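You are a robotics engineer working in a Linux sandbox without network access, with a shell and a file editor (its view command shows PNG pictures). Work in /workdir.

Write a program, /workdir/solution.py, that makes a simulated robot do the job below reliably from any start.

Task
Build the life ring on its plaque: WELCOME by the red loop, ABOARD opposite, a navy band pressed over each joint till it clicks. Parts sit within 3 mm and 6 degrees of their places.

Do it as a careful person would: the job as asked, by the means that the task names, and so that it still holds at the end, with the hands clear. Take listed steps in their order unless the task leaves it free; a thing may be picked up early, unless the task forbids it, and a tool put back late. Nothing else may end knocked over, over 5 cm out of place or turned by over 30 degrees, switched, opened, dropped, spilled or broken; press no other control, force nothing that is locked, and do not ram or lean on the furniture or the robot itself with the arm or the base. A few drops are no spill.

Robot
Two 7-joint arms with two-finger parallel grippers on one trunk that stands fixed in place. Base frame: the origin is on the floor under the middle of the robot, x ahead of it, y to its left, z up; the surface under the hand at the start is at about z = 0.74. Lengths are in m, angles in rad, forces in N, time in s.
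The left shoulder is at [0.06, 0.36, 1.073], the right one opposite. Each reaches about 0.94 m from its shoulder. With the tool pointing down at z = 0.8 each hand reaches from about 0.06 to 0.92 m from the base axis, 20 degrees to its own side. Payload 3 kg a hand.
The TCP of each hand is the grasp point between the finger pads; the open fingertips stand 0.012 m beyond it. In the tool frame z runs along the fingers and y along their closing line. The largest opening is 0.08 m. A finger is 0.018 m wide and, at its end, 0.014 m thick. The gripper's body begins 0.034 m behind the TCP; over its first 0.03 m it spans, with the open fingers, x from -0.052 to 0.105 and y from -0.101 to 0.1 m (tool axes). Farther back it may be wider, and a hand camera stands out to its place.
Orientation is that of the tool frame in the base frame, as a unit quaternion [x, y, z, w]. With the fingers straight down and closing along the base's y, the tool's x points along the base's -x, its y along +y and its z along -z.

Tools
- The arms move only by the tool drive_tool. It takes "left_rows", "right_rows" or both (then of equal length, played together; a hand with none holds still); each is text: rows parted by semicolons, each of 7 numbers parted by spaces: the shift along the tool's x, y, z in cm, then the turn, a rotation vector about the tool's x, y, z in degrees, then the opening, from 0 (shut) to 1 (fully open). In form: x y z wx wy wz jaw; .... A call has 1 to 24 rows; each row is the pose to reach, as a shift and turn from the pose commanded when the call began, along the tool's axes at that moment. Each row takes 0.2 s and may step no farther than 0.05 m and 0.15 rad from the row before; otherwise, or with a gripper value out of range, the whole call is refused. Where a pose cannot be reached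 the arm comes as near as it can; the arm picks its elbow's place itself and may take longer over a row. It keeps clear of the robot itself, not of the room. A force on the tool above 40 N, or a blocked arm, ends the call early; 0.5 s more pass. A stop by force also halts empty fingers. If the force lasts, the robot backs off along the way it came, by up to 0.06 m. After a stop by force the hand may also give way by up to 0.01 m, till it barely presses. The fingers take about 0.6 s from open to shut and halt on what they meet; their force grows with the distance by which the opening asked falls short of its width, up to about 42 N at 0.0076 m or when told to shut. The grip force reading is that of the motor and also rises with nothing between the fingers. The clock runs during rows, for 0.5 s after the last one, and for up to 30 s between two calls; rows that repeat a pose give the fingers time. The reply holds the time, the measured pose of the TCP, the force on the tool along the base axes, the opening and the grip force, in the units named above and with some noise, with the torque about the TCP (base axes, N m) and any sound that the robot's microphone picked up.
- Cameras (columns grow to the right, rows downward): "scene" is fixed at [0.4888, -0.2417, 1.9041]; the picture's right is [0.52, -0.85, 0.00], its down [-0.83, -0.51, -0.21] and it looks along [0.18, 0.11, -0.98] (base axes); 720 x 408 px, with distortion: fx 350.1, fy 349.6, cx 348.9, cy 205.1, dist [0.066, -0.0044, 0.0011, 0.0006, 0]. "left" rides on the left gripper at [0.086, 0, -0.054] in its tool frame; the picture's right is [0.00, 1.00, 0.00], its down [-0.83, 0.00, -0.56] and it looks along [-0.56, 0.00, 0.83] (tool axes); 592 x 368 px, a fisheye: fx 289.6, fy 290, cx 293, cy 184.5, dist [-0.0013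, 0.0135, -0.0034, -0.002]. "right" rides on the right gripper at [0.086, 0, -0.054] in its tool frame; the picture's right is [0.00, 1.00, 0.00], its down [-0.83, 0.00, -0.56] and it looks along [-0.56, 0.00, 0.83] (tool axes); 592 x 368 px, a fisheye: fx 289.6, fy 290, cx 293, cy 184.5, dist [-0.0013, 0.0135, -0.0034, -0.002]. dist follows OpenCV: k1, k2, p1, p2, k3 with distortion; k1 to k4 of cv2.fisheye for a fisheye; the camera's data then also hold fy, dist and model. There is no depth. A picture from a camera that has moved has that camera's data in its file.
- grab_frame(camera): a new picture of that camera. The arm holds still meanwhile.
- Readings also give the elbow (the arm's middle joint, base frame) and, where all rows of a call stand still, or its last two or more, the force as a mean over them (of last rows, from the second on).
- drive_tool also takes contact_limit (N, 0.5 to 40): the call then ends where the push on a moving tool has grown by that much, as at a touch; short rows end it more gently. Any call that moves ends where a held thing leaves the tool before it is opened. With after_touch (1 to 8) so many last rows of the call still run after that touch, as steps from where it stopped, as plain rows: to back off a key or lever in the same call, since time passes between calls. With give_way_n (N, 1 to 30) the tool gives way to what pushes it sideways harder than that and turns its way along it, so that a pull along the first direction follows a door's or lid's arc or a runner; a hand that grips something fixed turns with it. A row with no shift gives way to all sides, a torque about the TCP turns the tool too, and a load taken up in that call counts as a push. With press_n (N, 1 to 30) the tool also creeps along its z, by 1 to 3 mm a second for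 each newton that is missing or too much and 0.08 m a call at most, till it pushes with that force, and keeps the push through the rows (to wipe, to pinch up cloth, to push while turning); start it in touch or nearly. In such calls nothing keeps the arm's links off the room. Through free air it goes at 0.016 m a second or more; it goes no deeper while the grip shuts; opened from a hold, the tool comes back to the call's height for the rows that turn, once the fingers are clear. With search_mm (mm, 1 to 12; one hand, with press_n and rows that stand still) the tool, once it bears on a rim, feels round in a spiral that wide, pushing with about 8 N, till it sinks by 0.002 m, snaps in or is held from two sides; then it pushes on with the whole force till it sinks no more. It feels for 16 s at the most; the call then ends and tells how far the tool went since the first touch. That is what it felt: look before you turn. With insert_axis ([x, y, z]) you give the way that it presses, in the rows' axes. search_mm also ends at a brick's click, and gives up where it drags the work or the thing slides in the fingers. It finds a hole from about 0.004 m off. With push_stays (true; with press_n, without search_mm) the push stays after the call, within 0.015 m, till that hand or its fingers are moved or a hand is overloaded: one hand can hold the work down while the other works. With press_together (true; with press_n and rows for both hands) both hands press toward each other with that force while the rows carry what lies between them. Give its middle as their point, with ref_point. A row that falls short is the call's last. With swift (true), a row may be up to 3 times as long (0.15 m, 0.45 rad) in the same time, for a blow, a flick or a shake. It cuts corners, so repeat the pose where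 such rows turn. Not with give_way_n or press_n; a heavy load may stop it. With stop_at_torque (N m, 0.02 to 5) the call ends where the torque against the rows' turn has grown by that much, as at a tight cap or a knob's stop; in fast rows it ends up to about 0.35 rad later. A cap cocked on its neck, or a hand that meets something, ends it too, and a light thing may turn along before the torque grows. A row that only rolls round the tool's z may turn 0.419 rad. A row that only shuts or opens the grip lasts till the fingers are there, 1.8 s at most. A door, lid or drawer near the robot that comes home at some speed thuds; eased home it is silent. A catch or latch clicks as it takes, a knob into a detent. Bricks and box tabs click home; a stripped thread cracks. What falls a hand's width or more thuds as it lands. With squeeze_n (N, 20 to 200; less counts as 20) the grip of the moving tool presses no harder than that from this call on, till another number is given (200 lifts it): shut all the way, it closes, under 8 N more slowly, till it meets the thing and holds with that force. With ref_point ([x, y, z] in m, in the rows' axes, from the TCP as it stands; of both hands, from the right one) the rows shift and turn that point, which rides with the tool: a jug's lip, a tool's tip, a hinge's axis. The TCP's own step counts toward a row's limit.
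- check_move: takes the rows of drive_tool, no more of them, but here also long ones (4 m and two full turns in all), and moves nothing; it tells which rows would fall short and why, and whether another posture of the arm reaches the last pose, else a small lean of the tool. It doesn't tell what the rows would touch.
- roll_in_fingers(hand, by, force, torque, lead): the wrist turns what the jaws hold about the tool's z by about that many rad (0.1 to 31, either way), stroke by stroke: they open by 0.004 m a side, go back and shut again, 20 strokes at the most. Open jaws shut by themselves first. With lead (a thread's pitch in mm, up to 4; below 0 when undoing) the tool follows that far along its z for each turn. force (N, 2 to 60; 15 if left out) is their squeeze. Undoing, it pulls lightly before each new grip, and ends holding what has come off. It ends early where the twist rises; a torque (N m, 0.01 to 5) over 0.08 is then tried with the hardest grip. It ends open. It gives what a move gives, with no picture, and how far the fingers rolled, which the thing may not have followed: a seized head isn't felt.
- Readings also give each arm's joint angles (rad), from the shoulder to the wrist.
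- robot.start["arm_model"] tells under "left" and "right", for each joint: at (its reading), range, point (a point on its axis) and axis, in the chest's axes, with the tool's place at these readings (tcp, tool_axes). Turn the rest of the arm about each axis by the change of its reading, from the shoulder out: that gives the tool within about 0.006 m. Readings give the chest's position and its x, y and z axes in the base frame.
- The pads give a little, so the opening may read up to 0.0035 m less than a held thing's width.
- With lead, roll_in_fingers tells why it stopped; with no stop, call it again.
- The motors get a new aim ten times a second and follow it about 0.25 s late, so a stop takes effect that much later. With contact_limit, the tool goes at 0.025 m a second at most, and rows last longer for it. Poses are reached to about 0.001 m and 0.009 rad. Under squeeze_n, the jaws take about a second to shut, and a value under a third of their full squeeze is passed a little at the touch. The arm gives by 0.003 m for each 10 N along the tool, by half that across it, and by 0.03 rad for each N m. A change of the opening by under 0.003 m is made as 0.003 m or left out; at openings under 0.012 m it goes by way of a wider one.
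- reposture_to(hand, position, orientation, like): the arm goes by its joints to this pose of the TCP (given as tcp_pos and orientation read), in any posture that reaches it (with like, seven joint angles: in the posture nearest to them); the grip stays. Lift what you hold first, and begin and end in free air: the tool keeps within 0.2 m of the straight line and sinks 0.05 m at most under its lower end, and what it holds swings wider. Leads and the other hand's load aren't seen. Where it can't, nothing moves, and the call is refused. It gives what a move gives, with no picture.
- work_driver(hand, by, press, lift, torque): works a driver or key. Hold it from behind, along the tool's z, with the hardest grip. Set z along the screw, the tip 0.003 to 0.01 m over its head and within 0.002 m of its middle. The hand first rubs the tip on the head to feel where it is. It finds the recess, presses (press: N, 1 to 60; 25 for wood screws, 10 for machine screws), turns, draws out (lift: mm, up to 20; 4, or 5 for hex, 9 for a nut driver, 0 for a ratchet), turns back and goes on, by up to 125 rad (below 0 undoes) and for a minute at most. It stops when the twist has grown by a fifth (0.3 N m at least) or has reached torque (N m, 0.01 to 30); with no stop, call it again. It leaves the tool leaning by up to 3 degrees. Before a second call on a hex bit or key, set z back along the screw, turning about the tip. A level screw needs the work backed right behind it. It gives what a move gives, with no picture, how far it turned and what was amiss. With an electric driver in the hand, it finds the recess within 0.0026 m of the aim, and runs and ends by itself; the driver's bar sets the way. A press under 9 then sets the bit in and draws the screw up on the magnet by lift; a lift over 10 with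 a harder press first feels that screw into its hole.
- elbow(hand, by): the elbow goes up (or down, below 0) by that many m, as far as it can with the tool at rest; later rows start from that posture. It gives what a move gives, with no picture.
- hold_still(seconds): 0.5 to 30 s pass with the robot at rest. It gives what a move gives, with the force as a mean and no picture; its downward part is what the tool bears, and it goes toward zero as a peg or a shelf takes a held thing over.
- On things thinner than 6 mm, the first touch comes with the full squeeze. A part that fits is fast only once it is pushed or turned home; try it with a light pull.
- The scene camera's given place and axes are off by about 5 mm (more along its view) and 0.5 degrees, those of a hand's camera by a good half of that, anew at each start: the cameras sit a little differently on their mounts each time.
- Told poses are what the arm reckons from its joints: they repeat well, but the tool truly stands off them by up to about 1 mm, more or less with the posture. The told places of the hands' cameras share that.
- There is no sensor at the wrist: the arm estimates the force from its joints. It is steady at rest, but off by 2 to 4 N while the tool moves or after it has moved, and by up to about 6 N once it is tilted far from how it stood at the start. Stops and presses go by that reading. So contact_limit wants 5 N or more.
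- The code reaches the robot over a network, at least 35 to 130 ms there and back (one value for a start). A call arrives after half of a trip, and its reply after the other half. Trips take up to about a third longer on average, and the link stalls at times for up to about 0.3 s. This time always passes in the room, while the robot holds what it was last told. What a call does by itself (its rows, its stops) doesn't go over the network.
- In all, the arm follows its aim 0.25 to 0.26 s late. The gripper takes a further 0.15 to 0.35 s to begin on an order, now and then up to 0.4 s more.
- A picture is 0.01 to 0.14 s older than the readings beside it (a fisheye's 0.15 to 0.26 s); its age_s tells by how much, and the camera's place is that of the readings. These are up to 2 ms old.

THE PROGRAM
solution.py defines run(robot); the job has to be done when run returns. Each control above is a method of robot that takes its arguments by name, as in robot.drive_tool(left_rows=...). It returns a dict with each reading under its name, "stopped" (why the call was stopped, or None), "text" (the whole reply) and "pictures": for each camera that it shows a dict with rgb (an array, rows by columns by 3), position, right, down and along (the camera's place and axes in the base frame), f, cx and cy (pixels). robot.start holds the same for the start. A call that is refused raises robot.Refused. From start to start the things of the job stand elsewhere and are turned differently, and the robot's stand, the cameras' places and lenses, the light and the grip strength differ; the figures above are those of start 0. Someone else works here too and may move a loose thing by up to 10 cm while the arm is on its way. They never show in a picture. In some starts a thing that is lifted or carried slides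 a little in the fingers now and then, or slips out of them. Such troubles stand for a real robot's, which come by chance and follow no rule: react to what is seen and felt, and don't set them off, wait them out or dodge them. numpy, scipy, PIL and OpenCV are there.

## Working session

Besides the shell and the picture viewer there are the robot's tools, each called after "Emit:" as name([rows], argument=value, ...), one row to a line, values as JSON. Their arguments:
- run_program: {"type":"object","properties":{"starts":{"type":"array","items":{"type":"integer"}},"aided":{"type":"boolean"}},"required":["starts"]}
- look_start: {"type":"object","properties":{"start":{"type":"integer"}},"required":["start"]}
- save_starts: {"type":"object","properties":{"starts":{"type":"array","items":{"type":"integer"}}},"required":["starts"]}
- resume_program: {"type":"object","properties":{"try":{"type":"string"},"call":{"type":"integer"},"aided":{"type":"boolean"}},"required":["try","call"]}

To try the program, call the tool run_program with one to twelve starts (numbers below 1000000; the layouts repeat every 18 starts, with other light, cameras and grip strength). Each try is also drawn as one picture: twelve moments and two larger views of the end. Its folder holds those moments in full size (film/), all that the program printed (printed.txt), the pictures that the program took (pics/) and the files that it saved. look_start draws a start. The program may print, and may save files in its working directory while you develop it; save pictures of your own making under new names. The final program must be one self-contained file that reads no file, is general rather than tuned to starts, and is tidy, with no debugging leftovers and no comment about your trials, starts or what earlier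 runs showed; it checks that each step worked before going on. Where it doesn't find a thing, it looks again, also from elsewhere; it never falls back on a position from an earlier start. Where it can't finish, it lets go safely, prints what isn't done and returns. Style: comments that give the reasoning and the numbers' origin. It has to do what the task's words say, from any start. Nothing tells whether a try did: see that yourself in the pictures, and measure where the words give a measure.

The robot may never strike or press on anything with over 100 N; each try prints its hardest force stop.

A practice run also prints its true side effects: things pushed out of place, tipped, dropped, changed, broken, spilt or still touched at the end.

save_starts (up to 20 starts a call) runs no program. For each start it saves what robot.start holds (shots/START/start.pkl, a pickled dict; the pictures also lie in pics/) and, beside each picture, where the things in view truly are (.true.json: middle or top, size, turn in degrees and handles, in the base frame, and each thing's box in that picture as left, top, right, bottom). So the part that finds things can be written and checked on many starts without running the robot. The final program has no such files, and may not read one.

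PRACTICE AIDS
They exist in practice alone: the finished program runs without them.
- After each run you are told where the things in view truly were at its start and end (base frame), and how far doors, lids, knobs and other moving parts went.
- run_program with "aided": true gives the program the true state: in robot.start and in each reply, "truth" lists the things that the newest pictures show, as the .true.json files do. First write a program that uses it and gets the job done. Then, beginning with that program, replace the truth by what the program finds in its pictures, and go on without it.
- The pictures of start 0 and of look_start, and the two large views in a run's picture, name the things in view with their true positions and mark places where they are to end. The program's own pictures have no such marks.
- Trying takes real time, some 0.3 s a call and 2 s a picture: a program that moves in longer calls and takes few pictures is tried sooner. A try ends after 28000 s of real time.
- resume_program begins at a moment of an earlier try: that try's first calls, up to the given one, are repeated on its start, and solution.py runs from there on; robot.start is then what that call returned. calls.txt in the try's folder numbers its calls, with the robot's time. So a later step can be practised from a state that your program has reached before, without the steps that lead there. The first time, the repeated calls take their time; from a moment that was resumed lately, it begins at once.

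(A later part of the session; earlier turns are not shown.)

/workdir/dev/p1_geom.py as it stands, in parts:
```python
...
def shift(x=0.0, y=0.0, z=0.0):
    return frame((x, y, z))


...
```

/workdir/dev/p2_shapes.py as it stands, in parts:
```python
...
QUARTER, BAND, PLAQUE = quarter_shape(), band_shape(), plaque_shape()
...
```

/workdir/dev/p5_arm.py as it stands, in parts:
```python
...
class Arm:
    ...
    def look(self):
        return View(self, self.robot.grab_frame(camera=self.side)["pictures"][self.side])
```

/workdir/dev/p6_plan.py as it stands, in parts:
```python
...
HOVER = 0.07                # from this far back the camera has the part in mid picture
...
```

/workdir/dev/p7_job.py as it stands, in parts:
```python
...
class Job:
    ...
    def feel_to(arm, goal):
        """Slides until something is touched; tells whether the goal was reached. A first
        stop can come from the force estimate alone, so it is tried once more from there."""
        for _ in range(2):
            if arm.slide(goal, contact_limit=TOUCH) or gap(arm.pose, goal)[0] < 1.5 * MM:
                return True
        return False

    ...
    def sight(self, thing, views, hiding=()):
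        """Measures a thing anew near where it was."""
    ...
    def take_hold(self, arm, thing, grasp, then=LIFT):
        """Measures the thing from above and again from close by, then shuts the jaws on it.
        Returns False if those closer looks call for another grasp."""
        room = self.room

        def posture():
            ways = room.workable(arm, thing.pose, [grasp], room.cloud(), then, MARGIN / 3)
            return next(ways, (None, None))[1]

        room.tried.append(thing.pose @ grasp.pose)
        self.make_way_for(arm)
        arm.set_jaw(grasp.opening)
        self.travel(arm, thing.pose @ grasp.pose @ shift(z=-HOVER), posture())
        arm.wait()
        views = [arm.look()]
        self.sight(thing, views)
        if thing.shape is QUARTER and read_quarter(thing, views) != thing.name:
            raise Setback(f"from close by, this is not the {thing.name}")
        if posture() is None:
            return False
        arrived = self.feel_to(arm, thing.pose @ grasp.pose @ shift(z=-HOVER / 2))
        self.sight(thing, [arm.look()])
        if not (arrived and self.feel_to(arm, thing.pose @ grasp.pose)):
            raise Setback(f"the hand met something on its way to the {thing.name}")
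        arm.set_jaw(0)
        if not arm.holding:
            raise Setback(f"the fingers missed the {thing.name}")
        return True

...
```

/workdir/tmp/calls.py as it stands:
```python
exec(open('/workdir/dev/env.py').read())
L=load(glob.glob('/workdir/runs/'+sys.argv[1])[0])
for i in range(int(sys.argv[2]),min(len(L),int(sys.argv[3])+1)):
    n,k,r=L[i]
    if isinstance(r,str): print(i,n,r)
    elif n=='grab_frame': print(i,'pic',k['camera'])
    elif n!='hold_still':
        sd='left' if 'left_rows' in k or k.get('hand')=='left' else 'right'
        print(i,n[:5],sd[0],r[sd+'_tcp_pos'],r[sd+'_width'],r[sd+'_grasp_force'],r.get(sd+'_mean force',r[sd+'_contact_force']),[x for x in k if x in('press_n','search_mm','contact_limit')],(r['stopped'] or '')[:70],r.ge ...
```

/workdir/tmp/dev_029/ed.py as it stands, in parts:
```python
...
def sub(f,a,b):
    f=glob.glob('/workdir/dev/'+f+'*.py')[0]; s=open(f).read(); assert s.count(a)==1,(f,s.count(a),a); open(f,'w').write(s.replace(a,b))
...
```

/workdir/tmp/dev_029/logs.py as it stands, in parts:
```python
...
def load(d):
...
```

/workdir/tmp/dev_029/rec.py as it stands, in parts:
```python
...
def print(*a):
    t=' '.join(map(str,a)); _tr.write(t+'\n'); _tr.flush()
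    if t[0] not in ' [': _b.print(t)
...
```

View /workdir/runs/030_start72/film.png

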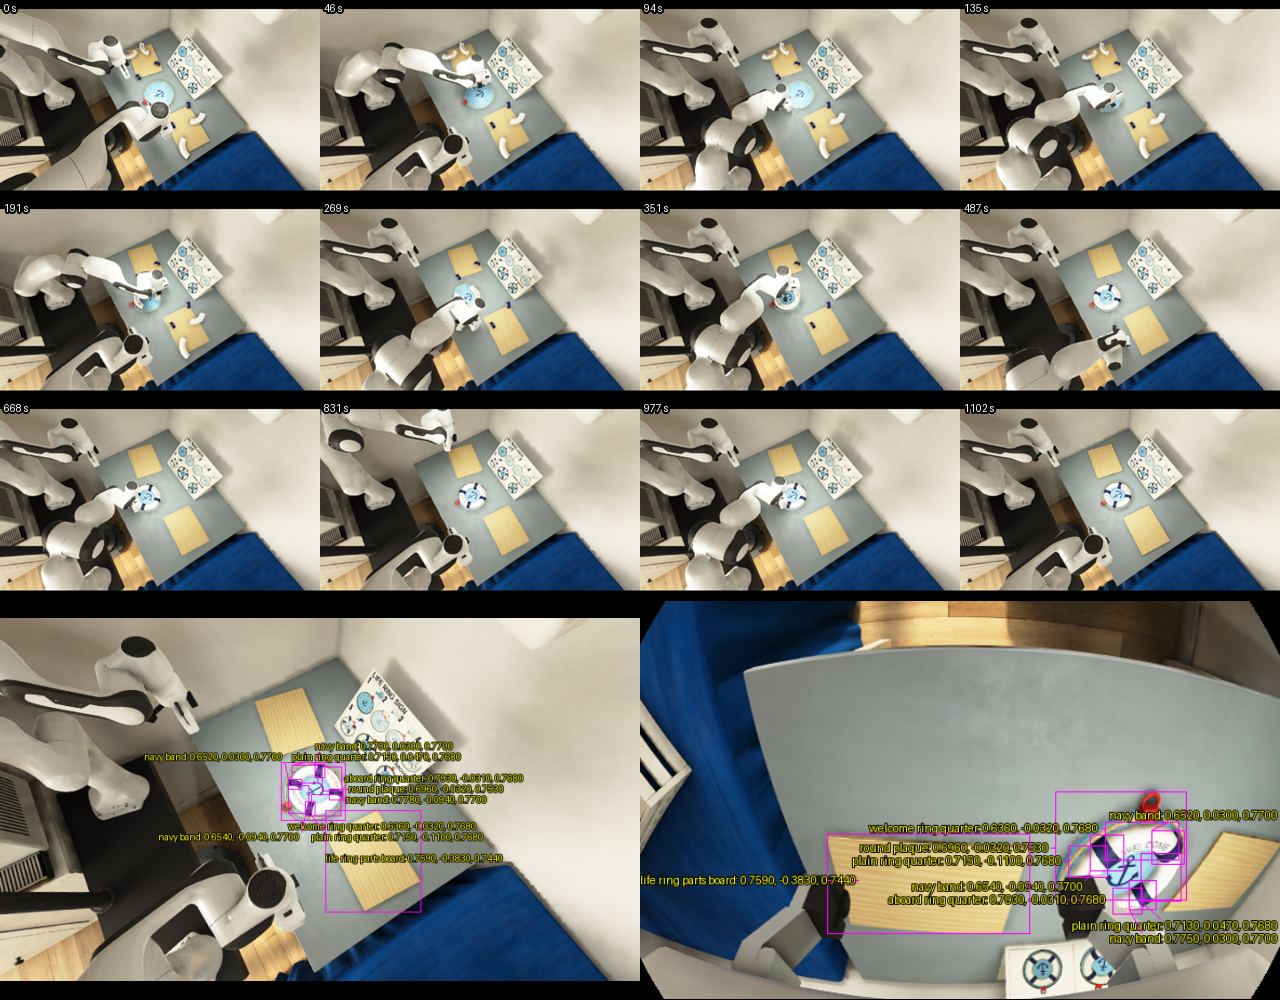

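```bash
cd /workdir && python3 - <<'E'
import cv2,numpy as np
d='runs/030_start72/pics/'
ims=[cv2.imread(d+'%03d_right.png'%n)[::-1,::-1] for n in (402,404,490,493)]
cv2.imwrite('tmp/a.png',np.vstack([np.hstack(ims[:2]),np.hstack(ims[2:])]))
E
cat dev/p2_shapes.py
```

```text
# --------------------------------------------------------------------------------------
# Shapes. Their sizes are the kit's own, measured in calibrated close-up pictures.
# A part's frame: origin under its middle, x out from the ring's centre, y along the
# ring, z up. The plaque's frame: origin in the middle of its face, x toward the loop.
# --------------------------------------------------------------------------------------

RING_RADIUS = 88 * MM               # the ring's centre line, on which the pegs stand
QUARTER_HEIGHT = 28 * MM
PEG_HEIGHT = 12 * MM
PEG_RADIUS = 4 * MM
PEG_SPREAD = (27, 21, 14, 21)       # degrees off each quarter's middle, from the loop on
PLAQUE_RADIUS = 128 * MM
PLAQUE_THICKNESS = 14 * MM
BOARD_DEPTH, BOARD_WIDTH, BOARD_THICKNESS = 0.24, 0.31, 9 * MM
LEAFLET_WIDTH, LEAFLET_HEIGHT, LEAFLET_LEAN = 0.42, 0.297, 25 * DEG      # an A3 sheet on a stand


class Shape:
    """edges: middle, run and both face normals of each mesh edge, to find the outline;
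    hulls: convex pieces, to draw what it hides; cloud: surface points, to keep clear of;
    contrast: weights of red, green and blue that rise across its outline, if any do."""

    def __init__(self, edges, hulls, cloud, contrast=None, width=None):
        self.edges, self.hulls, self.cloud = edges, np.array(hulls), cloud
        self.contrast, self.width = contrast, width


def along_ring(degrees):
    return turn(z=degrees * DEG) @ shift(RING_RADIUS)


def on_arc(degrees):
    """From a quarter's frame to a like frame that far along it."""
    return shift(-RING_RADIUS) @ along_ring(degrees)


def arc(centre, radii, first, last, count):
    angles = np.linspace(first, last, count) * DEG
    return centre + np.c_[np.cos(angles), np.sin(angles)] * radii


def arch(half_width, shoulder, height, count):
    """Two upright sides joined by half an ellipse."""
    side = np.linspace((half_width, 0), (half_width, shoulder), 4)[:-1]
    dome = arc((0, shoulder), (half_width, height - shoulder), 0, 180, count)
    return np.r_[side, dome, side[::-1] * (-1, 1)]


def revolve(profile, degrees):
    section = np.insert(profile, 1, 0, axis=1)
    return np.array([apply(turn(z=angle * DEG), section) for angle in degrees])


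def corners(box):
    return np.array(list(itertools.product(*box)), float)


def solid_edges(sections):
    """Edges of the solid through these closed sections: lengthwise ones, crosswise ones."""
    following = np.roll(sections, -1, axis=1)
    middles = sections.mean(axis=1, keepdims=True)
    faces = np.cross(following[1:] - sections[:-1], sections[1:] - following[:-1])
    faces = unit(faces) * np.sign(np.sum(faces * (sections - middles)[:-1]))
    caps = []
    for end, inner in ((0, 1), (-1, -2)):
        normal = unit(np.cross(sections[end], following[end]).sum(axis=0))
        normal *= np.sign(normal @ (middles[end, 0] - middles[inner, 0]))
        caps.append(np.broadcast_to(normal, sections[:1].shape))
    capped = np.concatenate([caps[0], faces, caps[1]])
    lengthwise = ((sections[1:] + sections[:-1]) / 2, sections[1:] - sections[:-1],
                  faces, np.roll(faces, 1, axis=1))
    crosswise = ((sections + following) / 2, following - sections, capped[:-1], capped[1:])
    return np.stack(lengthwise, axis=2), np.stack(crosswise, axis=2)


def painted_edges(line):
    """Edges of a flat print that lies to the left of this line."""
    points = np.insert(line, 2, 0, axis=1)
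    runs = np.diff(points, axis=0)
    outward = 1e-3 * unit(np.cross(runs, UP))
    return np.stack([points[:-1] + runs / 2, runs, outward + UP, outward - UP], axis=1)


def joined(edge_lists):
    return np.concatenate([edges.reshape(-1, 4, 3) for edges in edge_lists])


def in_quarter(points):
    """Whether points lie within a quarter; the sizes are those of quarter_shape."""
    x, y, z = np.moveaxis(points + (RING_RADIUS, 0, 0), -1, 0)
    across, up = (np.hypot(x, y) - RING_RADIUS) / (22 * MM), (z - 11 * MM) / (17 * MM)
    return (abs(y) < x) & (z > 0) & (np.hypot(across, np.maximum(up, 0)) < 1)


def quarter_shape():
    profile = np.r_[arch(22, 11, 28, 17), np.linspace((-22, 0), (22, 0), 12)[1:-1]] * MM
    sections = revolve(profile + (RING_RADIUS, 0), np.linspace(-44.27, 44.27, 37))
    sections -= (RING_RADIUS, 0, 0)
    hulls = [sections[[i, i + 3], :23].reshape(-1, 3) for i in range(0, 36, 3)]
    cloud = sections[::2, :23:2].reshape(-1, 3)
    return Shape(joined(solid_edges(sections)), hulls, cloud, width=44 * MM)


def band_shape():
    profile = np.r_[arch(26.1, 12, 31.6, 19), arch(23.5, 11.3, 28.9, 19)[::-1]] * MM
    sections = np.array([np.insert(profile, 1, y * MM, axis=1)
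                         for y in np.linspace(-12.8, 12.8, 7)])
    hulls = [sections[::6][:, [i, i + 2, -1 - i, -3 - i]].reshape(-1, 3) for i in range(0, 24, 2)]
    cloud = sections[::2, :25:2].reshape(-1, 3)
    return Shape(joined(solid_edges(sections)), hulls, cloud, (0.65, 0.65, -0.4), 52 * MM)


def plaque_shape():
    line = np.linspace
    fluke = (-18.25, 37.3), (-1.76, 30.55), (-12.4, 22.3)
    half_anchor = [
        arc((31.7, 0), 8.54, 0, 150, 13), arc((31.7, 0), 4.92, 180, 0, 10),          # eye
        line((10, 3.3), (-29, 3.3), 20),                                             # shank
        line((10.94, 16.5), (10.94, 5), 7), line((16.45, 5), (16.45, 16.5), 7),      # stock
        arc((-7.9, 0), 31.68, 120, 180, 18), arc((-7.9, 0), 25.32, 169, 123, 12),    # arm
        line(fluke[1], fluke[0], 12)[1:-1], line(fluke[2], fluke[1], 12)[1:-1]]
    edges = [painted_edges(stroke * MM) for stroke in half_anchor]
    edges += [painted_edges(stroke[::-1] * (MM, -MM)) for stroke in half_anchor]
    rings = (4.08, 0), (4.08, 3.7), (4.08, 7.4), (4.08, 11), (3.2, 11.8)      # its top is chamfered
    peg = np.array([np.insert(arc((0, 0), r, 0, 330, 12), 2, z, axis=1) for r, z in rings])
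    pegs = [peg * MM + apply(turn(z=(90 * k + side * spread) * DEG), np.array([RING_RADIUS, 0, 0]))
            for k, spread in enumerate(PEG_SPREAD) for side in (-1, 1)]
    for sections in pegs:
        edges += solid_edges(sections)
    # Only the rope's inner side stands against the blue face; the loop's block hides some.
    rope = revolve(arc((122.3, 2.8), 3.3, 0, 330, 12) * MM, np.linspace(14, 346, 70))
    edges.append(solid_edges(rope)[0][:, 3:8])
    loop = np.mgrid[122:166:7, -16:17:8, 6:7].reshape(3, -1).T * MM
    face = np.mgrid[-128:129:8, -128:129:8, 0:1].reshape(3, -1).T * MM
    cloud = np.concatenate([face[norm(face, axis=1) <= PLAQUE_RADIUS], loop,
                            *(sections[::2, ::3].reshape(-1, 3) for sections in pegs)])
    block = corners(((116, 142), (-17, 17), (-14, 9))) * MM
    return Shape(joined(edges), [block], cloud, (-0.2, 0.3, 0.8))


QUARTER, BAND, PLAQUE = quarter_shape(), band_shape(), plaque_shape()


def hand_boxes(opening):
    """The hand as boxes in the tool frame, after the robot's data and side views of it:
    both fingertips, both finger shanks, body, wrist, rear housing and camera."""
    half = opening / 2 / MM
    fingers = [((-width, width), sorted(side * (half + np.array(span))), height)
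               for width, span, height in ((9, (0, 14), (-12, 12)), (11, (2, 27), (-40, -12)))
               for side in (-1, 1)]
    return MM * np.array(fingers + [((-22, 22), (-102, 102), (-75, -35)),
                                    ((-30, 30), (-100, 100), (-165, -75)),
                                    ((-53, -22), (-17, 17), (-88, -43)),
                                    ((22, 108), (-15, 15), (-100, -47))])


class Thing:
    def __init__(self, name, shape, pose):
        self.name, self.shape, self.pose = name, shape, pose

    @property
    def place(self):
        return self.pose[:3, 3]

    @property
    def cloud(self):
        return apply(self.pose, self.shape.cloud)

    @property
    def upturned(self):
        return self.pose[2, 2] < -0.5

    def at(self, pose):
        return Thing(self.name, self.shape, pose)

    def overlaps(self, other):
        """Whether two parts of a kind claim the same space, so that only one can be real."""
        if self.shape is not other.shape:
            return False
        if self.shape is BAND:
            return norm(self.cloud.mean(axis=0) - other.cloud.mean(axis=0)) < 0.018
        core = np.array([on_arc(angle)[:3, 3] + 0.014 * UP for angle in range(-35, 36, 10)])
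        return in_quarter(apply(inv(other.pose) @ self.pose, core)).any()
```

View /workdir/tmp/a.png

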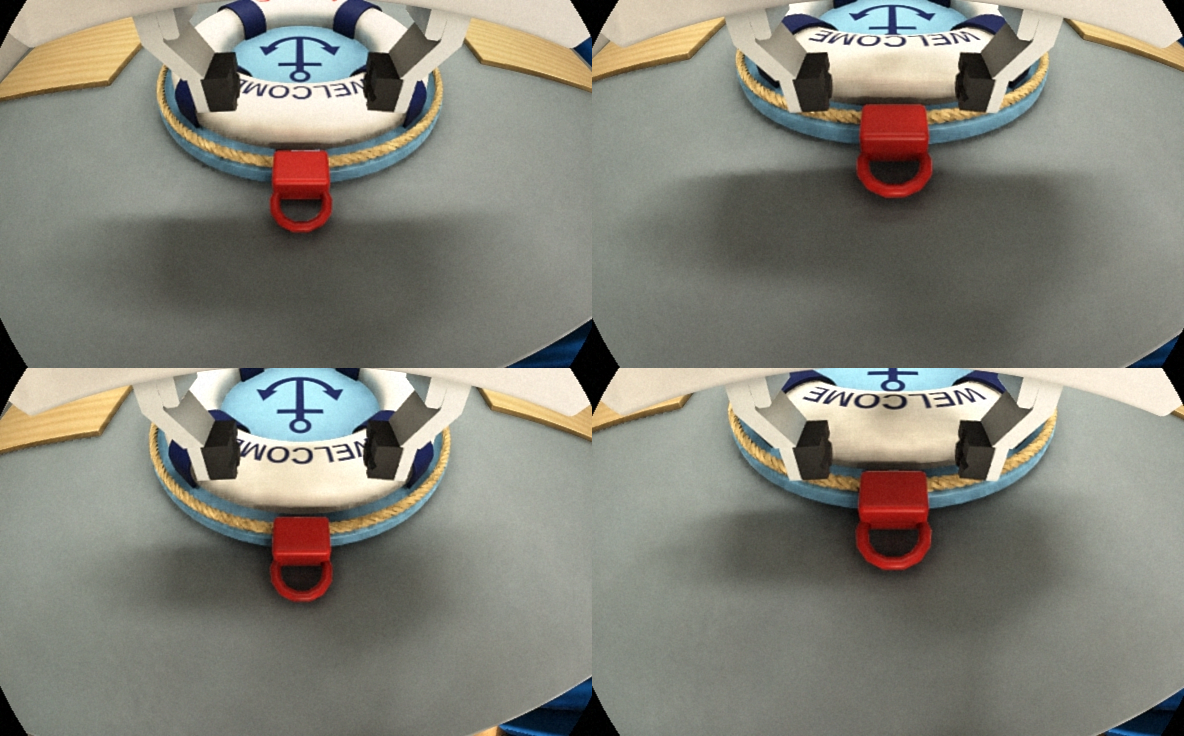

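```bash
cd /workdir && awk '{print $4,$5,$6,$7}' runs/030_start67/calls.txt | sort | uniq -c; python3 - <<'E'
import json,glob,re
fs=sorted(glob.glob('runs/030_start67/pics/*.json'))
for f in fs:
    d=json.load(open(f))
    n=f.split('/')[-1][:-5]
    if 'scene' in n: continue
    print(n[:5],[round(x,2) for x in d['position']],end=' | ')
print()
L=[l.split() for l in open('runs/030_start67/calls.txt')]
t=0;o=[]
for l in L:
    o.append('%s%s%.1f'%(l[0]+':' if l[3][0]=='g' else '',l[3][0],float(l[1])-t)); t=float(l[1])
print(' '.join(o[55:]))
E
```

```text
    177 drive_tool   
    103 grab_frame   
     53 hold_still   
     64 reposture_to   
000_l [0.38, 0.31, 1.1] | 000_r [0.5, -0.17, 1.07] | 004_r [0.52, -0.12, 1.05] | 008_r [0.65, -0.17, 1.05] | 011_r [0.62, -0.37, 1.05] | 015_r [0.33, -0.33, 1.08] | 018_l [0.52, 0.13, 1.05] | 022_l [0.65, 0.17, 1.05] | 025_l [0.62, 0.37, 1.06] | 029_l [0.33, 0.33, 1.08] | 033_l [0.67, -0.01, 0.92] | 036_l [0.63, 0.1, 0.98] | 040_l [0.74, 0.18, 0.89] | 043_l [0.81, 0.05, 0.92] | 048_r [0.66, 0.12, 0.92] | 052_r [0.59, -0.03, 1.0] | 056_r [0.76, -0.06, 0.89] | 059_r [0.81, 0.08, 0.92] | 066_l [0.73, 0.06, 0.9] | 068_l [0.72, 0.06, 0.86] | 076_l [0.67, 0.03, 0.89] | 081_l [0.68, 0.04, 0.89] | 083_l [0.68, 0.04, 0.86] | 090_l [0.65, 0.02, 0.89] | 095_l [0.65, 0.03, 0.89] | 097_l [0.65, 0.03, 0.86] | 105_l [0.61, 0.03, 0.9] | 110_l [0.9, 0.53, 0.92] | 112_l [0.91, 0.54, 0.89] | 117_l [0.92, 0.56, 0.9] | 126_l [0.55, 0.42, 0.88] | 129_l [0.55, 0.42, 0.85] | 133_l [0.55, 0.42, 0.87] | 137_l [0.69, 0.12, 0.87] | 140_l [0.69, 0.12, 0.85] | 149_l [0.69, 0.12, 0.9] | 153_l [0.67, 0.51, 0.91] | 156_l [0.67, 0.52, 0.87] | 160_l [0.66, 0.52, 0.89] | 164_l [0.54, -0.05, 0.89] | 167_l [0.54, -0.05, 0.86] | 175_l [0.53, -0.04, 0.91] | 180_r [0.65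, -0.51, 0.89] | 182_r [0.65, -0.51, 0.86] | 187_r [0.65, -0.51, 0.87] | 190_r [0.71, -0.05, 0.87] | 193_r [0.71, -0.05, 0.84] | 198_r [0.71, -0.05, 0.84] | 205_r [0.71, -0.05, 0.9] | 210_r [0.9, -0.33, 0.92] | 212_r [0.91, -0.32, 0.88] | 216_r [0.92, -0.31, 0.9] | 225_r [0.51, -0.4, 0.88] | 227_r [0.51, -0.41, 0.85] | 232_r [0.51, -0.4, 0.87] | 235_r [0.69, 0.12, 0.87] | 238_r [0.69, 0.12, 0.84] | 246_r [0.69, 0.12, 0.89] | 250_r [0.54, 0.07, 0.96] | 253_r [0.58, -0.05, 0.96] | 257_r [0.7, -0.0, 0.96] | 262_l [0.61, 0.44, 0.89] | 264_l [0.61, 0.44, 0.85] | 269_l [0.62, 0.44, 0.88] | 272_l [0.6, 0.15, 0.87] | 275_l [0.6, 0.15, 0.85] | 282_l [0.6, 0.15, 0.9] | 288_r [0.63, -0.09, 0.89] | 290_r [0.63, -0.09, 0.86] | 294_r [0.63, -0.09, 0.87] | 297_r [0.63, -0.09, 0.87] | 301_r [0.63, -0.1, 0.85] | 308_r [0.63, -0.1, 0.89] | 312_r [0.76, -0.15, 0.89] | 314_r [0.76, -0.15, 0.86] | 319_r [0.76, -0.15, 0.87] | 322_r [0.63, -0.1, 0.87] | 325_r [0.63, -0.1, 0.84] | 332_r [0.63, -0.1, 0.89] | 338_l [0.79, 0.34, 0.89] | 340_l [0.78, 0.34, 0.86] | 344_l [0.78, 0.34, 0.87] | 347_l [0.6, 0.15, 0.87] | 350_l [0.6, 0.15, 0.85] | 358_l [0.6, 0.15, 0.9] | 362_l [0.55, -0.03, 0.96] | 365_l [0.57, 0.1, 0.96] | 368_l [0.69, 0.06, 0.96] | 373_l [0.52, 0.1, 0.9] | 375_l [0.52, 0.1, 0.87] | 381_l [0.57, 0.12, 0.9] | 385_l [0.57, 0.12, 0.9] | 387_l [0.57, 0.12, 0.87] | 394_l [0.6, 0.13, 0.9] | 398_l [0.6, 0.12, 0.9] | 400_l [0.6, 0.12, 0.86] | 406_l [0.63, 0.14, 0.9] | 411_l [0.66, -0.01, 0.96] | 414_l [0.67, 0.12, 0.96] | 417_l [0.8, 0.1, 0.96] | 422_r [0.73, -0.07, 0.9] | 424_r [0.73, -0.07, 0.86] | 434_r [0.65, 0.1, 0.96] | 437_r [0.68, -0.02, 0.96] | 440_r [0.8, 0.02, 0.96] | 
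d2.5 57:g0.1 d2.4 d1.9 d2.6 d1.5 d2.0 63:g0.1 d1.7 r1.0 h1.0 67:g0.1 d2.5 69:g0.0 d2.6 d1.7 d2.0 d1.4 d1.9 75:g0.1 d1.5 r0.8 h1.1 79:g0.1 d2.4 81:g0.0 d2.4 d2.1 d1.9 d1.6 d2.0 87:g0.0 d5.7 r3.2 h1.0 91:g0.1 d2.4 93:g0.1 d2.4 d2.2 d2.6 97:g0.0 r3.6 d2.7 d1.6 d2.0 d1.2 r2.2 h1.1 105:g0.0 d2.5 107:g0.0 d2.4 d2.1 d1.8 111:g0.0 r2.6 h1.0 114:g0.1 d1.2 d1.7 117:g0.1 d1.2 d1.6 d2.5 d1.2 d0.9 d1.6 d1.9 125:g0.1 d1.3 r2.5 h1.0 129:g0.1 d3.2 131:g0.1 d2.4 d1.7 d1.8 135:g0.1 r3.9 h1.1 138:g0.1 d1.2 d1.7 141:g0.0 d1.3 d1.5 d2.6 d1.2 d1.3 d2.0 148:g0.1 r3.0 d1.3 r2.9 h1.0 153:g0.1 d2.4 155:g0.0 d2.5 d1.7 d1.8 159:g0.1 r2.7 h1.0 162:g0.1 d1.2 d1.7 165:g0.1 d1.2 d1.1 d1.2 169:g0.1 d1.2 d1.6 d2.6 d1.1 d1.6 d2.0 176:g0.1 d1.5 r6.7 h1.1 180:g0.0 d2.5 182:g0.1 d2.4 d1.5 d1.8 186:g0.0 r3.4 d2.8 d1.4 d2.0 d1.2 r3.5 h1.0 194:g0.1 d2.4 196:g0.1 d2.4 d1.5 d1.8 200:g0.1 r2.8 h1.1 203:g0.1 d1.2 d1.7 206:g0.1 d1.2 d1.6 d2.5 d1.2 d1.6 d2.1 213:g0.1 d1.4 r5.8 h1.0 217:g0.1 r3.1 h1.0 220:g0.1 r3.0 h1.1 223:g0.1 r4.3 d1.6 r2.5 h1.0 228:g0.1 d2.4 230:g0.0 d2.4 d1.6 d1.8 234:g0.0 r2.8 h1.0 237:g0.1 d1.2 d1.7 240:g0.1 d1.2 d1.6 d2.5 d1.2 d1.8 d1.9 247:g0.1 r3.5 d1.6 r2.7 h1.0 252:g0.2 d2.4 254:g0.0 d2.5 d2.1 d1.7 258:g0.1 r2.8 h1.1 261:g0.1 d1.2 d1.7 264:g0.0 d1.5 d1.6 d2.5 d1.2 d2.0 d1.9 271:g0.1 d1.2 r2.9 h1.1 275:g0.0 d2.4 277:g0.1 d2.4 d2.3 d1.7 281:g0.1 r5.0 h1.1 284:g0.0 d1.3 d1.6 287:g0.1 d2.4 d1.5 d2.6 d1.1 d1.6 d2.0 294:g0.0 r3.7 d1.7 r3.3 h1.0 299:g0.1 d2.4 301:g0.1 d2.4 d1.7 d1.8 305:g0.1 r2.5 h1.0 308:g0.1 d1.2 d1.7 311:g0.0 d1.3 d1.5 d2.6 d1.1 d1.6 d2.0 318:g0.0 d1.7 r4.7 h1.0 322:g0.1 r3.1 h1.0 325:g0.1 r3.0 h1.1 328:g0.1 d2.0 r2.6 h1.0 332:g0.1 d2.4 334:g0.1 d2.6 d2.3 d2.6 d1.9 d2.0 340:g0.1 d1.3 r0.8 h1.1 344:g0.1 d2.3 346:g0.1 d2.4 d1.9 d1.8 d1.8 d1.9 352:g0.1 d1.3 r0.8 h1.0 356:g0.1 d2.4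 358:g0.0 d2.5 d1.5 d2.0 d2.0 d2.0 364:g0.0 d1.8 r3.7 h1.1 368:g0.1 r3.0 h1.1 371:g0.1 r3.0 h1.1 374:g0.1 r4.3 d1.2 r3.6 h1.0 379:g0.1 d2.4 381:g0.1 d2.4 d1.5 d1.2 d1.6 d1.9 d1.6 r5.0 h1.0 390:g0.1 r3.1 h1.1 393:g0.0 r3.1 h1.0 396:g0.1 r4.3
```

View /workdir/runs/030_start67/film.png

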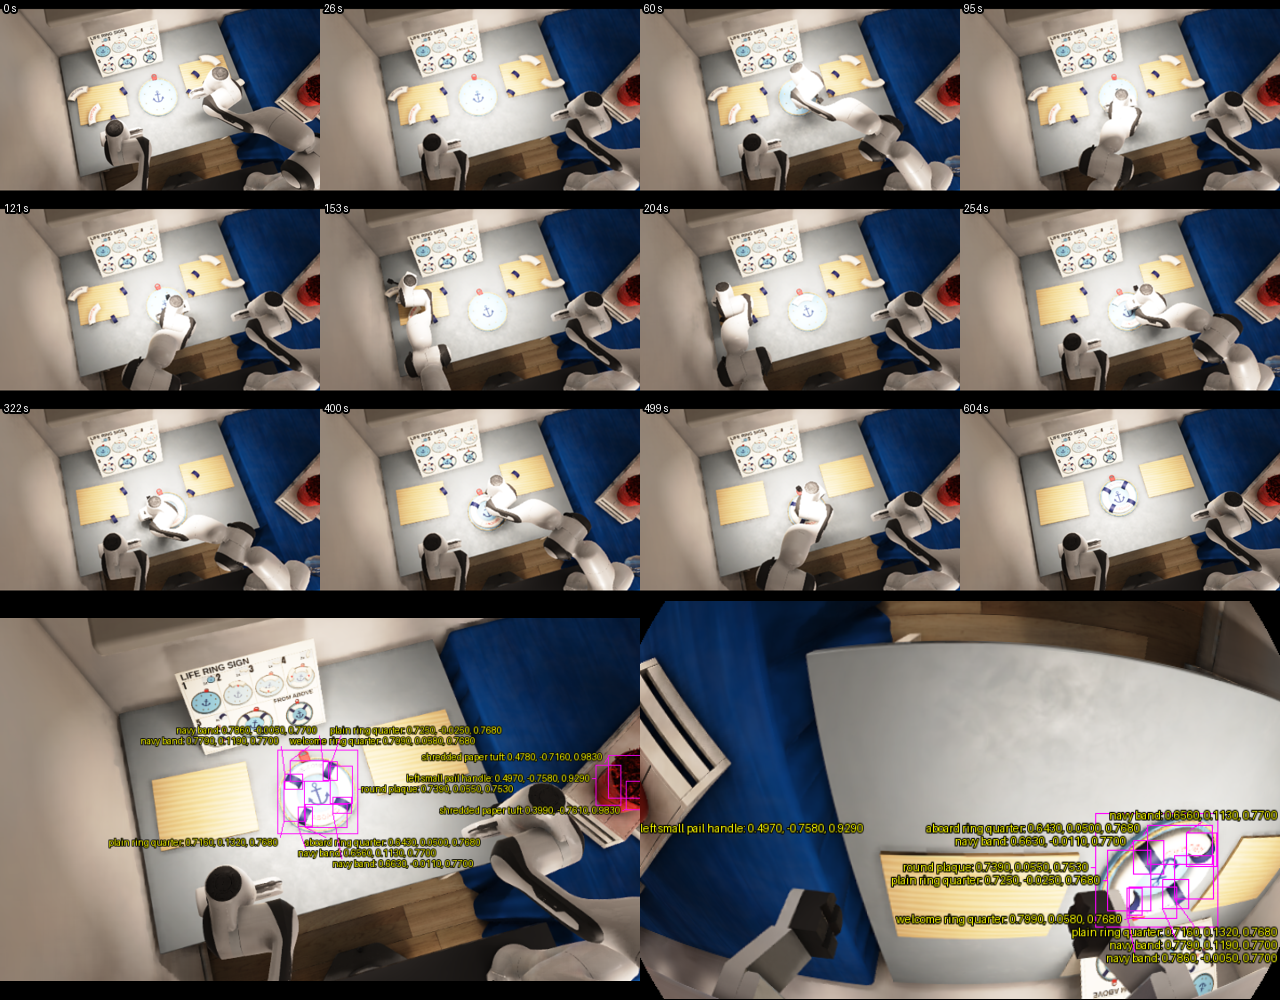

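```bash
cd /workdir && cat dev/ed.py dev/build.sh && cat > tmp/e.py <<'E'
exec(open('/workdir/dev/ed.py').read())
sub('p7','''        arrived = self.feel_to(arm, thing.pose @ grasp.pose @ shift(z=-HOVER / 2))
        self.sight(thing, [arm.look()])
''','''        arrived = self.feel_to(arm, thing.pose @ grasp.pose @ shift(z=-HOVER / 2))
        if thing.shape is not PLAQUE or not room.filled:      # from so low the ring hides its face
            self.sight(thing, [arm.look()])
''')
E
python3 tmp/e.py && sh dev/build.sh
```

```text
import glob
def sub(f,a,b):
    f=glob.glob('/workdir/dev/'+f+'*.py')[0]; s=open(f).read(); assert s.count(a)==1,(f,s.count(a),a); open(f,'w').write(s.replace(a,b))
def between(f,a,b,new):
    f=glob.glob('/workdir/dev/'+f+'*.py')[0]; s=open(f).read(); i=s.index(a); j=s.index(b,i) if b else len(s); open(f,'w').write(s[:i]+new+s[j:])
cd /workdir; cat dev/p[0-9]_*.py > solution.py; [ "$1" = final ] || cat dev/rec.py >> solution.py; python3 -m py_compile solution.py; wc -l solution.py
1986 solution.py
```

Emit:
run_program(starts=[67,72])

```text
start 67: the program ran to its end; ended at 779 s after 500 calls; force stops 1, the hardest at 40 N; side effects: none; picture: runs/031_start67/film.png
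truly, at the start (base frame, m): round plaque middle [0.743, 0.056, 0.753], turned -95.0 degrees; welcome ring quarter middle [0.88, 0.55, 0.763], turned -68.0 degrees; aboard ring quarter middle [0.715, 0.477, 0.763], turned -32.0 degrees; plain ring quarter middle [0.881, -0.348, 0.763], turned -124.0 degrees; plain ring quarter middle [0.686, -0.435, 0.763], turned 72.0 degrees; navy band middle [0.818, 0.264, 0.765], turned -22.0 degrees; navy band middle [0.653, 0.362, 0.761], turned -28.0 degrees; navy band middle [0.805, -0.22, 0.765], turned -12.0 degrees; navy band middle [0.692, -0.151, 0.765], turned -1.0 degrees; life ring parts board middle [0.784, -0.29, 0.744], turned -91.0 degrees; life ring parts board middle [0.782, 0.413, 0.744], turned -93.0 degrees
truly, at the end (base frame, m): round plaque middle [0.738, 0.054, 0.753], turned -87.0 degrees; welcome ring quarter middle [0.798, 0.057, 0.768], turned -87.0 degrees; aboard ring quarter middle [0.643, 0.05, 0.768], turned 93.0 degrees; plain ring quarter middle [0.715, 0.131, 0.768], turned 3.0 degrees; plain ring quarter middle [0.724, -0.026, 0.768], turned -178.0 degrees; navy band middle [0.656, 0.112, 0.77], turned -87.0 degrees; navy band middle [0.778, 0.118, 0.77], turned 3.0 degrees; navy band middle [0.661, -0.011, 0.77], turned -178.0 degrees; navy band middle [0.784, -0.006, 0.77], turned 93.0 degrees; shredded paper tuft middle [0.478, -0.716, 0.983], turned -60.0 degrees; shredded paper tuft middle [0.399, -0.761, 0.983], turned -60.0 degrees; left small pail handle middle [0.497, -0.758, 0.929], turned to -0.0 degrees (shut 0.0, open 266.0)
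truly, parts that move: left small pail handle turns from 0 (shut) to 266 (open) degrees: -0 at the start, -0 to -0 on the way, -0 at the end
Looking again: from close by, this is not the plain quarter.
Looking again: from close by, this is not the plain quarter.
Looking again: from close by, this is not the plain quarter.
Looking again: from close by, this is not the plain quarter.
The life ring is built: all parts were seen in their places, and the bands clicked.

start 72: the program ran to its end; ended at 649 s after 425 calls; force stops 0; side effects: none; picture: runs/031_start72/film.png
truly, at the start (base frame, m): round plaque middle [0.711, -0.033, 0.753], turned 90.0 degrees; welcome ring quarter middle [0.843, 0.424, 0.763], turned 93.0 degrees; aboard ring quarter middle [0.698, 0.431, 0.763], turned 174.0 degrees; plain ring quarter middle [0.878, -0.369, 0.763], turned 179.0 degrees; plain ring quarter middle [0.666, -0.487, 0.763], turned 68.0 degrees; navy band middle [0.865, 0.227, 0.765], turned 83.0 degrees; navy band middle [0.656, 0.199, 0.761], turned -126.0 degrees; navy band middle [0.887, -0.236, 0.761], turned -168.0 degrees; navy band middle [0.683, -0.309, 0.765], turned 46.0 degrees; life ring parts board middle [0.791, 0.322, 0.744], turned -101.0 degrees; life ring parts board middle [0.759, -0.383, 0.744], turned -94.0 degrees
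truly, at the end (base frame, m): round plaque middle [0.704, -0.032, 0.753], turned 90.0 degrees; welcome ring quarter middle [0.643, -0.032, 0.768], turned 90.0 degrees; aboard ring quarter middle [0.8, -0.032, 0.768], turned -90.0 degrees; plain ring quarter middle [0.721, 0.047, 0.768], turned 0.0 degrees; plain ring quarter middle [0.722, -0.11, 0.768], turned 180.0 degrees; navy band middle [0.66, 0.03, 0.77], turned 90.0 degrees; navy band middle [0.783, 0.03, 0.77], turned 179.0 degrees; navy band middle [0.661, -0.093, 0.77], turned 1.0 degrees; navy band middle [0.784, -0.094, 0.77], turned 90.0 degrees; life ring parts board middle [0.759, -0.383, 0.744], turned -94.0 degrees
truly, parts that move: left small pail handle turns from 0 (shut) to 266 (open) degrees: -0 at the start, -0 to -0 on the way, -0 at the end
Looking again: something slipped from the left hand.
Looking again: something slipped from the left hand.
The life ring is built: all parts were seen in their places, and the bands clicked.
```

```bash
cd /workdir && grep -v "^    " runs/031_start67/trace.txt | cut -c1-260; sed -n '/^def read_quarter/,/^def /p' dev/p4_find.py
```

```text
[37 48s] calibrate -> left n4 mount [2.1, -1.9, 2.9, -1.8, -4.5, 4.3] plaque [723.9, 57.9, 753.9] [-0.1, 0.1, -5.1]
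[50 69s] calibrate -> right n4 mount [-0.4, -0.7, 4.8, -0.2, 6.2, -2.7] plaque [724.5, 57.3, 754.3] [-0.0, 0.0, -4.8]
[50 69s] survey -> WE[887.9, 551.1, 749.6] [0.3, 0.0, 21.8]; pl[888.5, -353.7, 748.1] [0.8, -0.1, -33.5]; AB[719.8, 484.1, 750.0] [0.6, 0.4, 58.1]; pl[676.3, -432.7, 748.5] [-0.3, 0.6, 162.0]; ba[818.1, 264.1, 748.3] [0.0, 0.5, 23.4]; ba[804.7, -220.3, 748.7] 
[50 69s] slide_plaque [624.5, -2.7, 754.3] [-0.0, 0.0, -4.8]
[50 69s] take_hold left plaque cost 0.0 
[63 103s] slide_plaque [619.0, 1.0, 753.8] [-0.0, 0.0, 3.2]
[63 103s] take_hold left plaque cost 0.0 
[75 120s] slide_plaque [612.3, 27.2, 753.6] [-0.0, 0.0, 5.8]
[75 120s] take_hold left plaque cost 0.0 
[87 135s] take_hold left WELCOME quarter cost 8.1
[97 152s] set_down left 
[101 162s] take_hold left WELCOME quarter cost 0.0
[111 176s] fit_part left WELCOME quarter  0
[124 192s] take_hold left ABOARD quarter cost 0.8
[134 205s] fit_part left ABOARD quarter  180
[147 224s] take_hold right plain quarter cost 0.0
[158 242s] fit_part right plain quarter  270
  [166 251s drive_tool] stopped in row 1 (right hand): TOUCH 
[175 263s] take_hold right plain quarter cost 1.6
Looking again: from close by, this is not the plain quarter.
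[205 303s] survey -> pl[889.0, -353.1, 747.4] [0.7, 0.3, -33.2]; ba[817.4, 262.7, 747.6] [-1.0, -0.6, 23.2]; ba[691.1, -151.4, 748.7] [0.3, -0.3, 44.0]; ba[655.2, 362.4, 744.0] [8.7, -0.3, 17.0]; ba[804.2, -220.1, 748.4] [-0.5, -0.4, 33.0]
[205 303s] take_hold right plain quarter cost 2.1
Looking again: from close by, this is not the plain quarter.
[234 353s] survey -> pl[888.4, -353.5, 747.8] [0.1, 0.1, -33.3]; ba[817.6, 262.4, 747.4] [-1.3, -1.3, 23.0]; ba[691.1, -151.7, 748.6] [-0.5, -1.0, 44.6]; ba[804.7, -220.4, 747.8] [-0.2, -0.5, 32.9]; ba[655.4, 362.3, 743.8] [9.3, -0.5, 17.1]
[234 353s] take_hold right plain quarter cost 2.4
Looking again: from close by, this is not the plain quarter.
[263 403s] survey -> pl[889.2, -353.6, 747.4] [1.2, 0.1, -33.5]; ba[817.1, 263.2, 748.1] [-0.8, -0.4, 23.3]; ba[804.5, -220.4, 747.7] [-0.4, -0.5, 32.9]; ba[655.0, 362.3, 744.5] [9.8, -0.2, 17.1]; ba[691.1, -151.7, 747.9] [-0.1, -0.3, 44.1]
[263 403s] take_hold right plain quarter cost 2.1
Looking again: from close by, this is not the plain quarter.
[292 453s] survey -> pl[888.9, -353.7, 748.0] [1.0, 0.1, -33.5]; ba[804.8, -220.6, 747.8] [-0.4, -0.6, 32.7]; ba[817.0, 262.3, 748.1] [-1.1, -1.8, 22.3]; ba[691.1, -152.1, 748.7] [-0.8, -0.8, 44.3]; ba[654.9, 362.4, 744.7] [9.0, -0.4, 17.1]
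[292 453s] take_hold right plain quarter cost 3.1
[302 482s] set_down right 
[306 491s] take_hold right plain quarter cost 0.0
[316 504s] fit_part right plain quarter  90
[339 538s] take_hold left band cost 0.0
[350 556s] fit_part left band  45
  [358 565s drive_tool] stopped in row 3 (left hand): TOUCH 
  [359 568s drive_tool]  {'heard': 'snap'}
[363 573s] take_hold right band cost 0.0
[374 590s] fit_part right band  315
  [383 602s drive_tool]  {'heard': 'snap'}
[387 607s] take_hold right band cost 0.0
[397 621s] fit_part right band  225
  [406 636s drive_tool]  {'heard': 'snap'}
[410 641s] take_hold left band cost 0.0
[421 659s] fit_part left band  135
  [430 671s drive_tool]  {'heard': 'snap'}
[434 676s] true_up
[444 691s] slide_plaque [723.6, 57.0, 754.2] [-0.0, 0.0, 5.5]
[444 691s] take_hold left plaque cost 0.0 
[455 711s] slide_plaque [723.6, 57.0, 754.1] [-0.0, 0.0, 4.9]
[455 711s] take_hold left plaque cost 0.0 
[466 726s] slide_plaque [723.6, 57.0, 754.5] [-0.0, 0.0, 3.5]
[466 726s] take_hold left plaque cost 0.0 
  [474 737s drive_tool] stopped in row 3 (left hand): the force on the tool passed its limit at 40 N (the readings are from after the stop) 
[477 741s] slide_plaque [723.6, 57.0, 754.4] [-0.1, 0.1, 3.4]
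[477 741s] take_hold left plaque cost 0.0 
[488 758s] true_up
The life ring is built: all parts were seen in their places, and the bands clicked.
def read_quarter(quarter, views):
    """Names a quarter by the print on its top: WELCOME is navy, ABOARD red."""
    if quarter.upturned:
        return UPTURNED
    profile = arc((RING_RADIUS, 11 * MM), (22 * MM, 17 * MM), 60, 120, 20)
    top = apply(quarter.pose, revolve(profile, np.linspace(-30, 30, 90)) - (RING_RADIUS, 0, 0))

    def ink(image, channel):
        paper = cv2.morphologyEx(image[..., channel], cv2.MORPH_CLOSE, np.ones((13, 1), np.uint8))
        return np.maximum(0.98 - (image[..., channel] + 1) / (paper + 1), 0)

    near = nearest_views(views, quarter.place, 2)
    in_red, in_green = (seen(near, top, functools.partial(ink, channel=k)).mean() for k in (0, 1))
    if in_green < 0.004:      # letters take away 1 % of the light even when blurred by distance
        return "plain quarter"
    return "ABOARD quarter" if in_green > 1.6 * in_red else "WELCOME quarter"
```

```bash
cd /workdir && python3 tmp/calls.py 031_start67 444 488; awk '/^\[444/,0' runs/031_start67/trace.txt | grep "^    " | cut -c1-140; python3 tmp/calls.py 031_start67 175 182;  sed -n '/^def seen/,/^def /p;/^def nearest_views/,/^def /p' dev/p4_find.py
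```

```text
444 pic left
445 drive l [0.6152, 0.0278, 0.9046] 0.0598 0.0 [-0.79, -0.92, 1.56] []  
446 repos l [0.5275, 0.0191, 0.8446] 0.0598 0.0 [0.6, -1.6, 2.4] []  
448 pic left
449 drive l [0.5276, 0.0195, 0.8113] 0.0598 0.1 [-0.27, -1.06, 2.93] ['contact_limit']  
450 drive l [0.5274, 0.018, 0.775] 0.0598 0.1 [0.67, -0.58, 1.36] ['contact_limit']  
451 drive l [0.5278, 0.0181, 0.7752] 0.0429 33.4 [0.8, -0.46, 1.25] []  
452 drive l [0.5792, 0.0316, 0.7752] 0.0429 33.7 [-8.2, -2.98, 3.13] []  
453 drive l [0.5791, 0.0317, 0.7751] 0.057 0.1 [-1.52, -0.94, 1.17] []  
454 drive l [0.582, 0.0325, 0.8449] 0.057 0.1 [0.48, -0.67, 0.83] []  
455 pic left
456 drive l [0.582, 0.0325, 0.8448] 0.0598 0.1 [0.44, -0.73, 0.76] []  
457 repos l [0.5773, 0.0319, 0.8447] 0.0598 0.0 [1.0, -0.2, 0.9] []  
459 pic left
460 drive l [0.5769, 0.0315, 0.8109] 0.0598 0.0 [1.25, -1.16, 2.13] ['contact_limit']  
461 drive l [0.5775, 0.0316, 0.7757] 0.0598 0.1 [-0.37, -0.97, 2.17] ['contact_limit']  
462 drive l [0.5777, 0.0317, 0.7758] 0.0429 33.3 [-0.38, -1.11, 2.08] []  
463 drive l [0.6054, 0.0397, 0.7757] 0.0429 33.8 [-5.93, -2.65, 1.66] []  
464 drive l [0.6066, 0.04, 0.7756] 0.057 0.0 [-2.51, -1.72, 1.21] []  
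465 drive l [0.6072, 0.0407, 0.8457] 0.057 0.1 [0.38, -0.64, 0.47] []  
466 pic left
467 drive l [0.6072, 0.0406, 0.8457] 0.0598 0.0 [0.38, -0.7, 0.54] []  
468 repos l [0.6042, 0.0389, 0.8459] 0.0598 0.0 [0.6, -0.4, 1.2] []  
470 pic left
471 drive l [0.6039, 0.0393, 0.81] 0.0598 0.1 [-0.53, -0.92, 2.02] ['contact_limit']  
472 drive l [0.6039, 0.0399, 0.7762] 0.0598 0.0 [0.6, -0.66, 2.57] ['contact_limit']  
473 drive l [0.6055, 0.0386, 0.7834] 0.0358 31.7 [-0.97, 0.76, 10.67] []  
474 drive l [0.6072, 0.0372, 0.7891] 0.0269 1.2 [-1.2, -0.3, 11.4] [] stopped in row 3 (left hand): the force on the tool passed its limit a 
475 drive l [0.607, 0.0358, 0.7934] 0.041 0.1 [0.7, -0.59, 1.24] []  
476 drive l [0.6076, 0.0387, 0.8534] 0.041 0.0 [0.26, -1.44, 1.45] []  
477 pic left
478 drive l [0.6076, 0.0387, 0.8533] 0.0602 0.0 [0.28, -1.48, 1.46] []  
479 repos l [0.6053, 0.0394, 0.8452] 0.0602 0.0 [0.8, -2.0, 2.3] []  
481 pic left
482 drive l [0.6045, 0.0391, 0.8104] 0.0602 0.2 [0.7, -1.67, 3.1] ['contact_limit']  
483 drive l [0.6047, 0.0393, 0.7751] 0.0602 0.1 [0.28, -1.87, 2.73] ['contact_limit']  
484 drive l [0.6049, 0.0393, 0.7751] 0.0429 34.3 [0.22, -1.75, 2.52] []  
485 drive l [0.6328, 0.0493, 0.7747] 0.0429 34.2 [-7.42, -3.28, 2.76] []  
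486 drive l [0.6327, 0.0493, 0.7747] 0.057 0.0 [-0.78, -1.01, 1.04] []  
487 drive l [0.6357, 0.0515, 0.8452] 0.057 0.0 [0.25, -1.93, 1.08] []  
488 pic left
    refit plaque 1.00 d=[-0.4, -0.5, 0.3, 0.0, 0.0, 0.1] 
    refit plaque 0.96 d=[-1.9, -1.5, 0.0, 0.0, 0.0, -0.6] 
    refit plaque 0.99 d=[0.5, 0.1, 0.5, 0.0, 0.0, 0.0] 
    refit plaque 0.98 d=[-1.0, -2.0, 0.3, 0.0, 0.0, -1.4] 
    refit plaque 0.99 d=[-0.2, 0.1, -0.1, 0.0, 0.0, -0.0] 
    refit plaque 1.00 d=[-0.2, 1.4, -4.1, 0.0, 0.0, -0.0] 
    refit plaque 0.97 d=[-0.1, -0.0, -0.4, 0.0, 0.0, 0.0] 
    refit plaque 0.99 d=[-1.6, -1.3, 1.4, 0.0, 0.0, -0.7] 
    refit plaque 1.00 d=[0.2, 0.4, -0.6, 0.0, -0.0, -0.0] 
    seat WELCOME n3 1.00 0.7mm 0.6deg
    seat ABOARD  n3 1.00 0.9mm 0.4deg
    seat plain q n3 1.00 0.3mm 0.5deg
    seat plain q n3 0.99 0.6mm 0.6deg
    seat band n3 0.99 1.2mm 0.7deg
    seat band n3 0.99 1.4mm 0.1deg
    seat band n3 1.00 1.4mm 1.2deg
    seat band n3 0.99 1.0mm 0.9deg
175 pic right
176 drive r [0.625, -0.0601, 0.8411] 0.0611 0.1 [-1.46, 0.57, -2.29] []  
177 repos r [0.8695, -0.3796, 0.8303] 0.0611 0.1 [-0.5, -2.3, -1.8] []  
179 pic right
180 drive l [0.42, 0.3303, 1.0296] 0.08 0.0 [0.3, -0.65, 0.71] []  
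181 drive r [0.8697, -0.3794, 0.8307] 0.08 0.1 [-0.25, -2.25, -1.44] []  
182 repos r [0.56, -0.1, 0.9998] 0.08 0.1 [2.5, 0.0, 0.8] []  
def seen(views, points, measure):
    """The mean of a measure of the colours at these points; near pictures count most."""
    total, weights = 0, 1e-3
    for view in views:
        pixels = view.project(points)
        nearness = ramp(norm(points - view.pose[:3, 3], axis=-1), 0.75, 0.3)
        weight = nearness ** 2 * ~marked(view.hand, pixels)
        total = total + weight * measure(sample(cv2.blur(view.image, (3, 3)), pixels))
        weights = weights + weight
    return np.float32(total / weights)


def chart(views, height, measure):
def nearest_views(views, place, count=4):
    """The pictures that show this place from nearest by."""
    def distance(view):
        hidden = marked(view.hand, view.project(place[None]))[0]
        return norm(view.pose[:3, 3] - place) + 0.2 * hidden
    return sorted(views, key=distance)[:count]


def find_wall(views, table):
```

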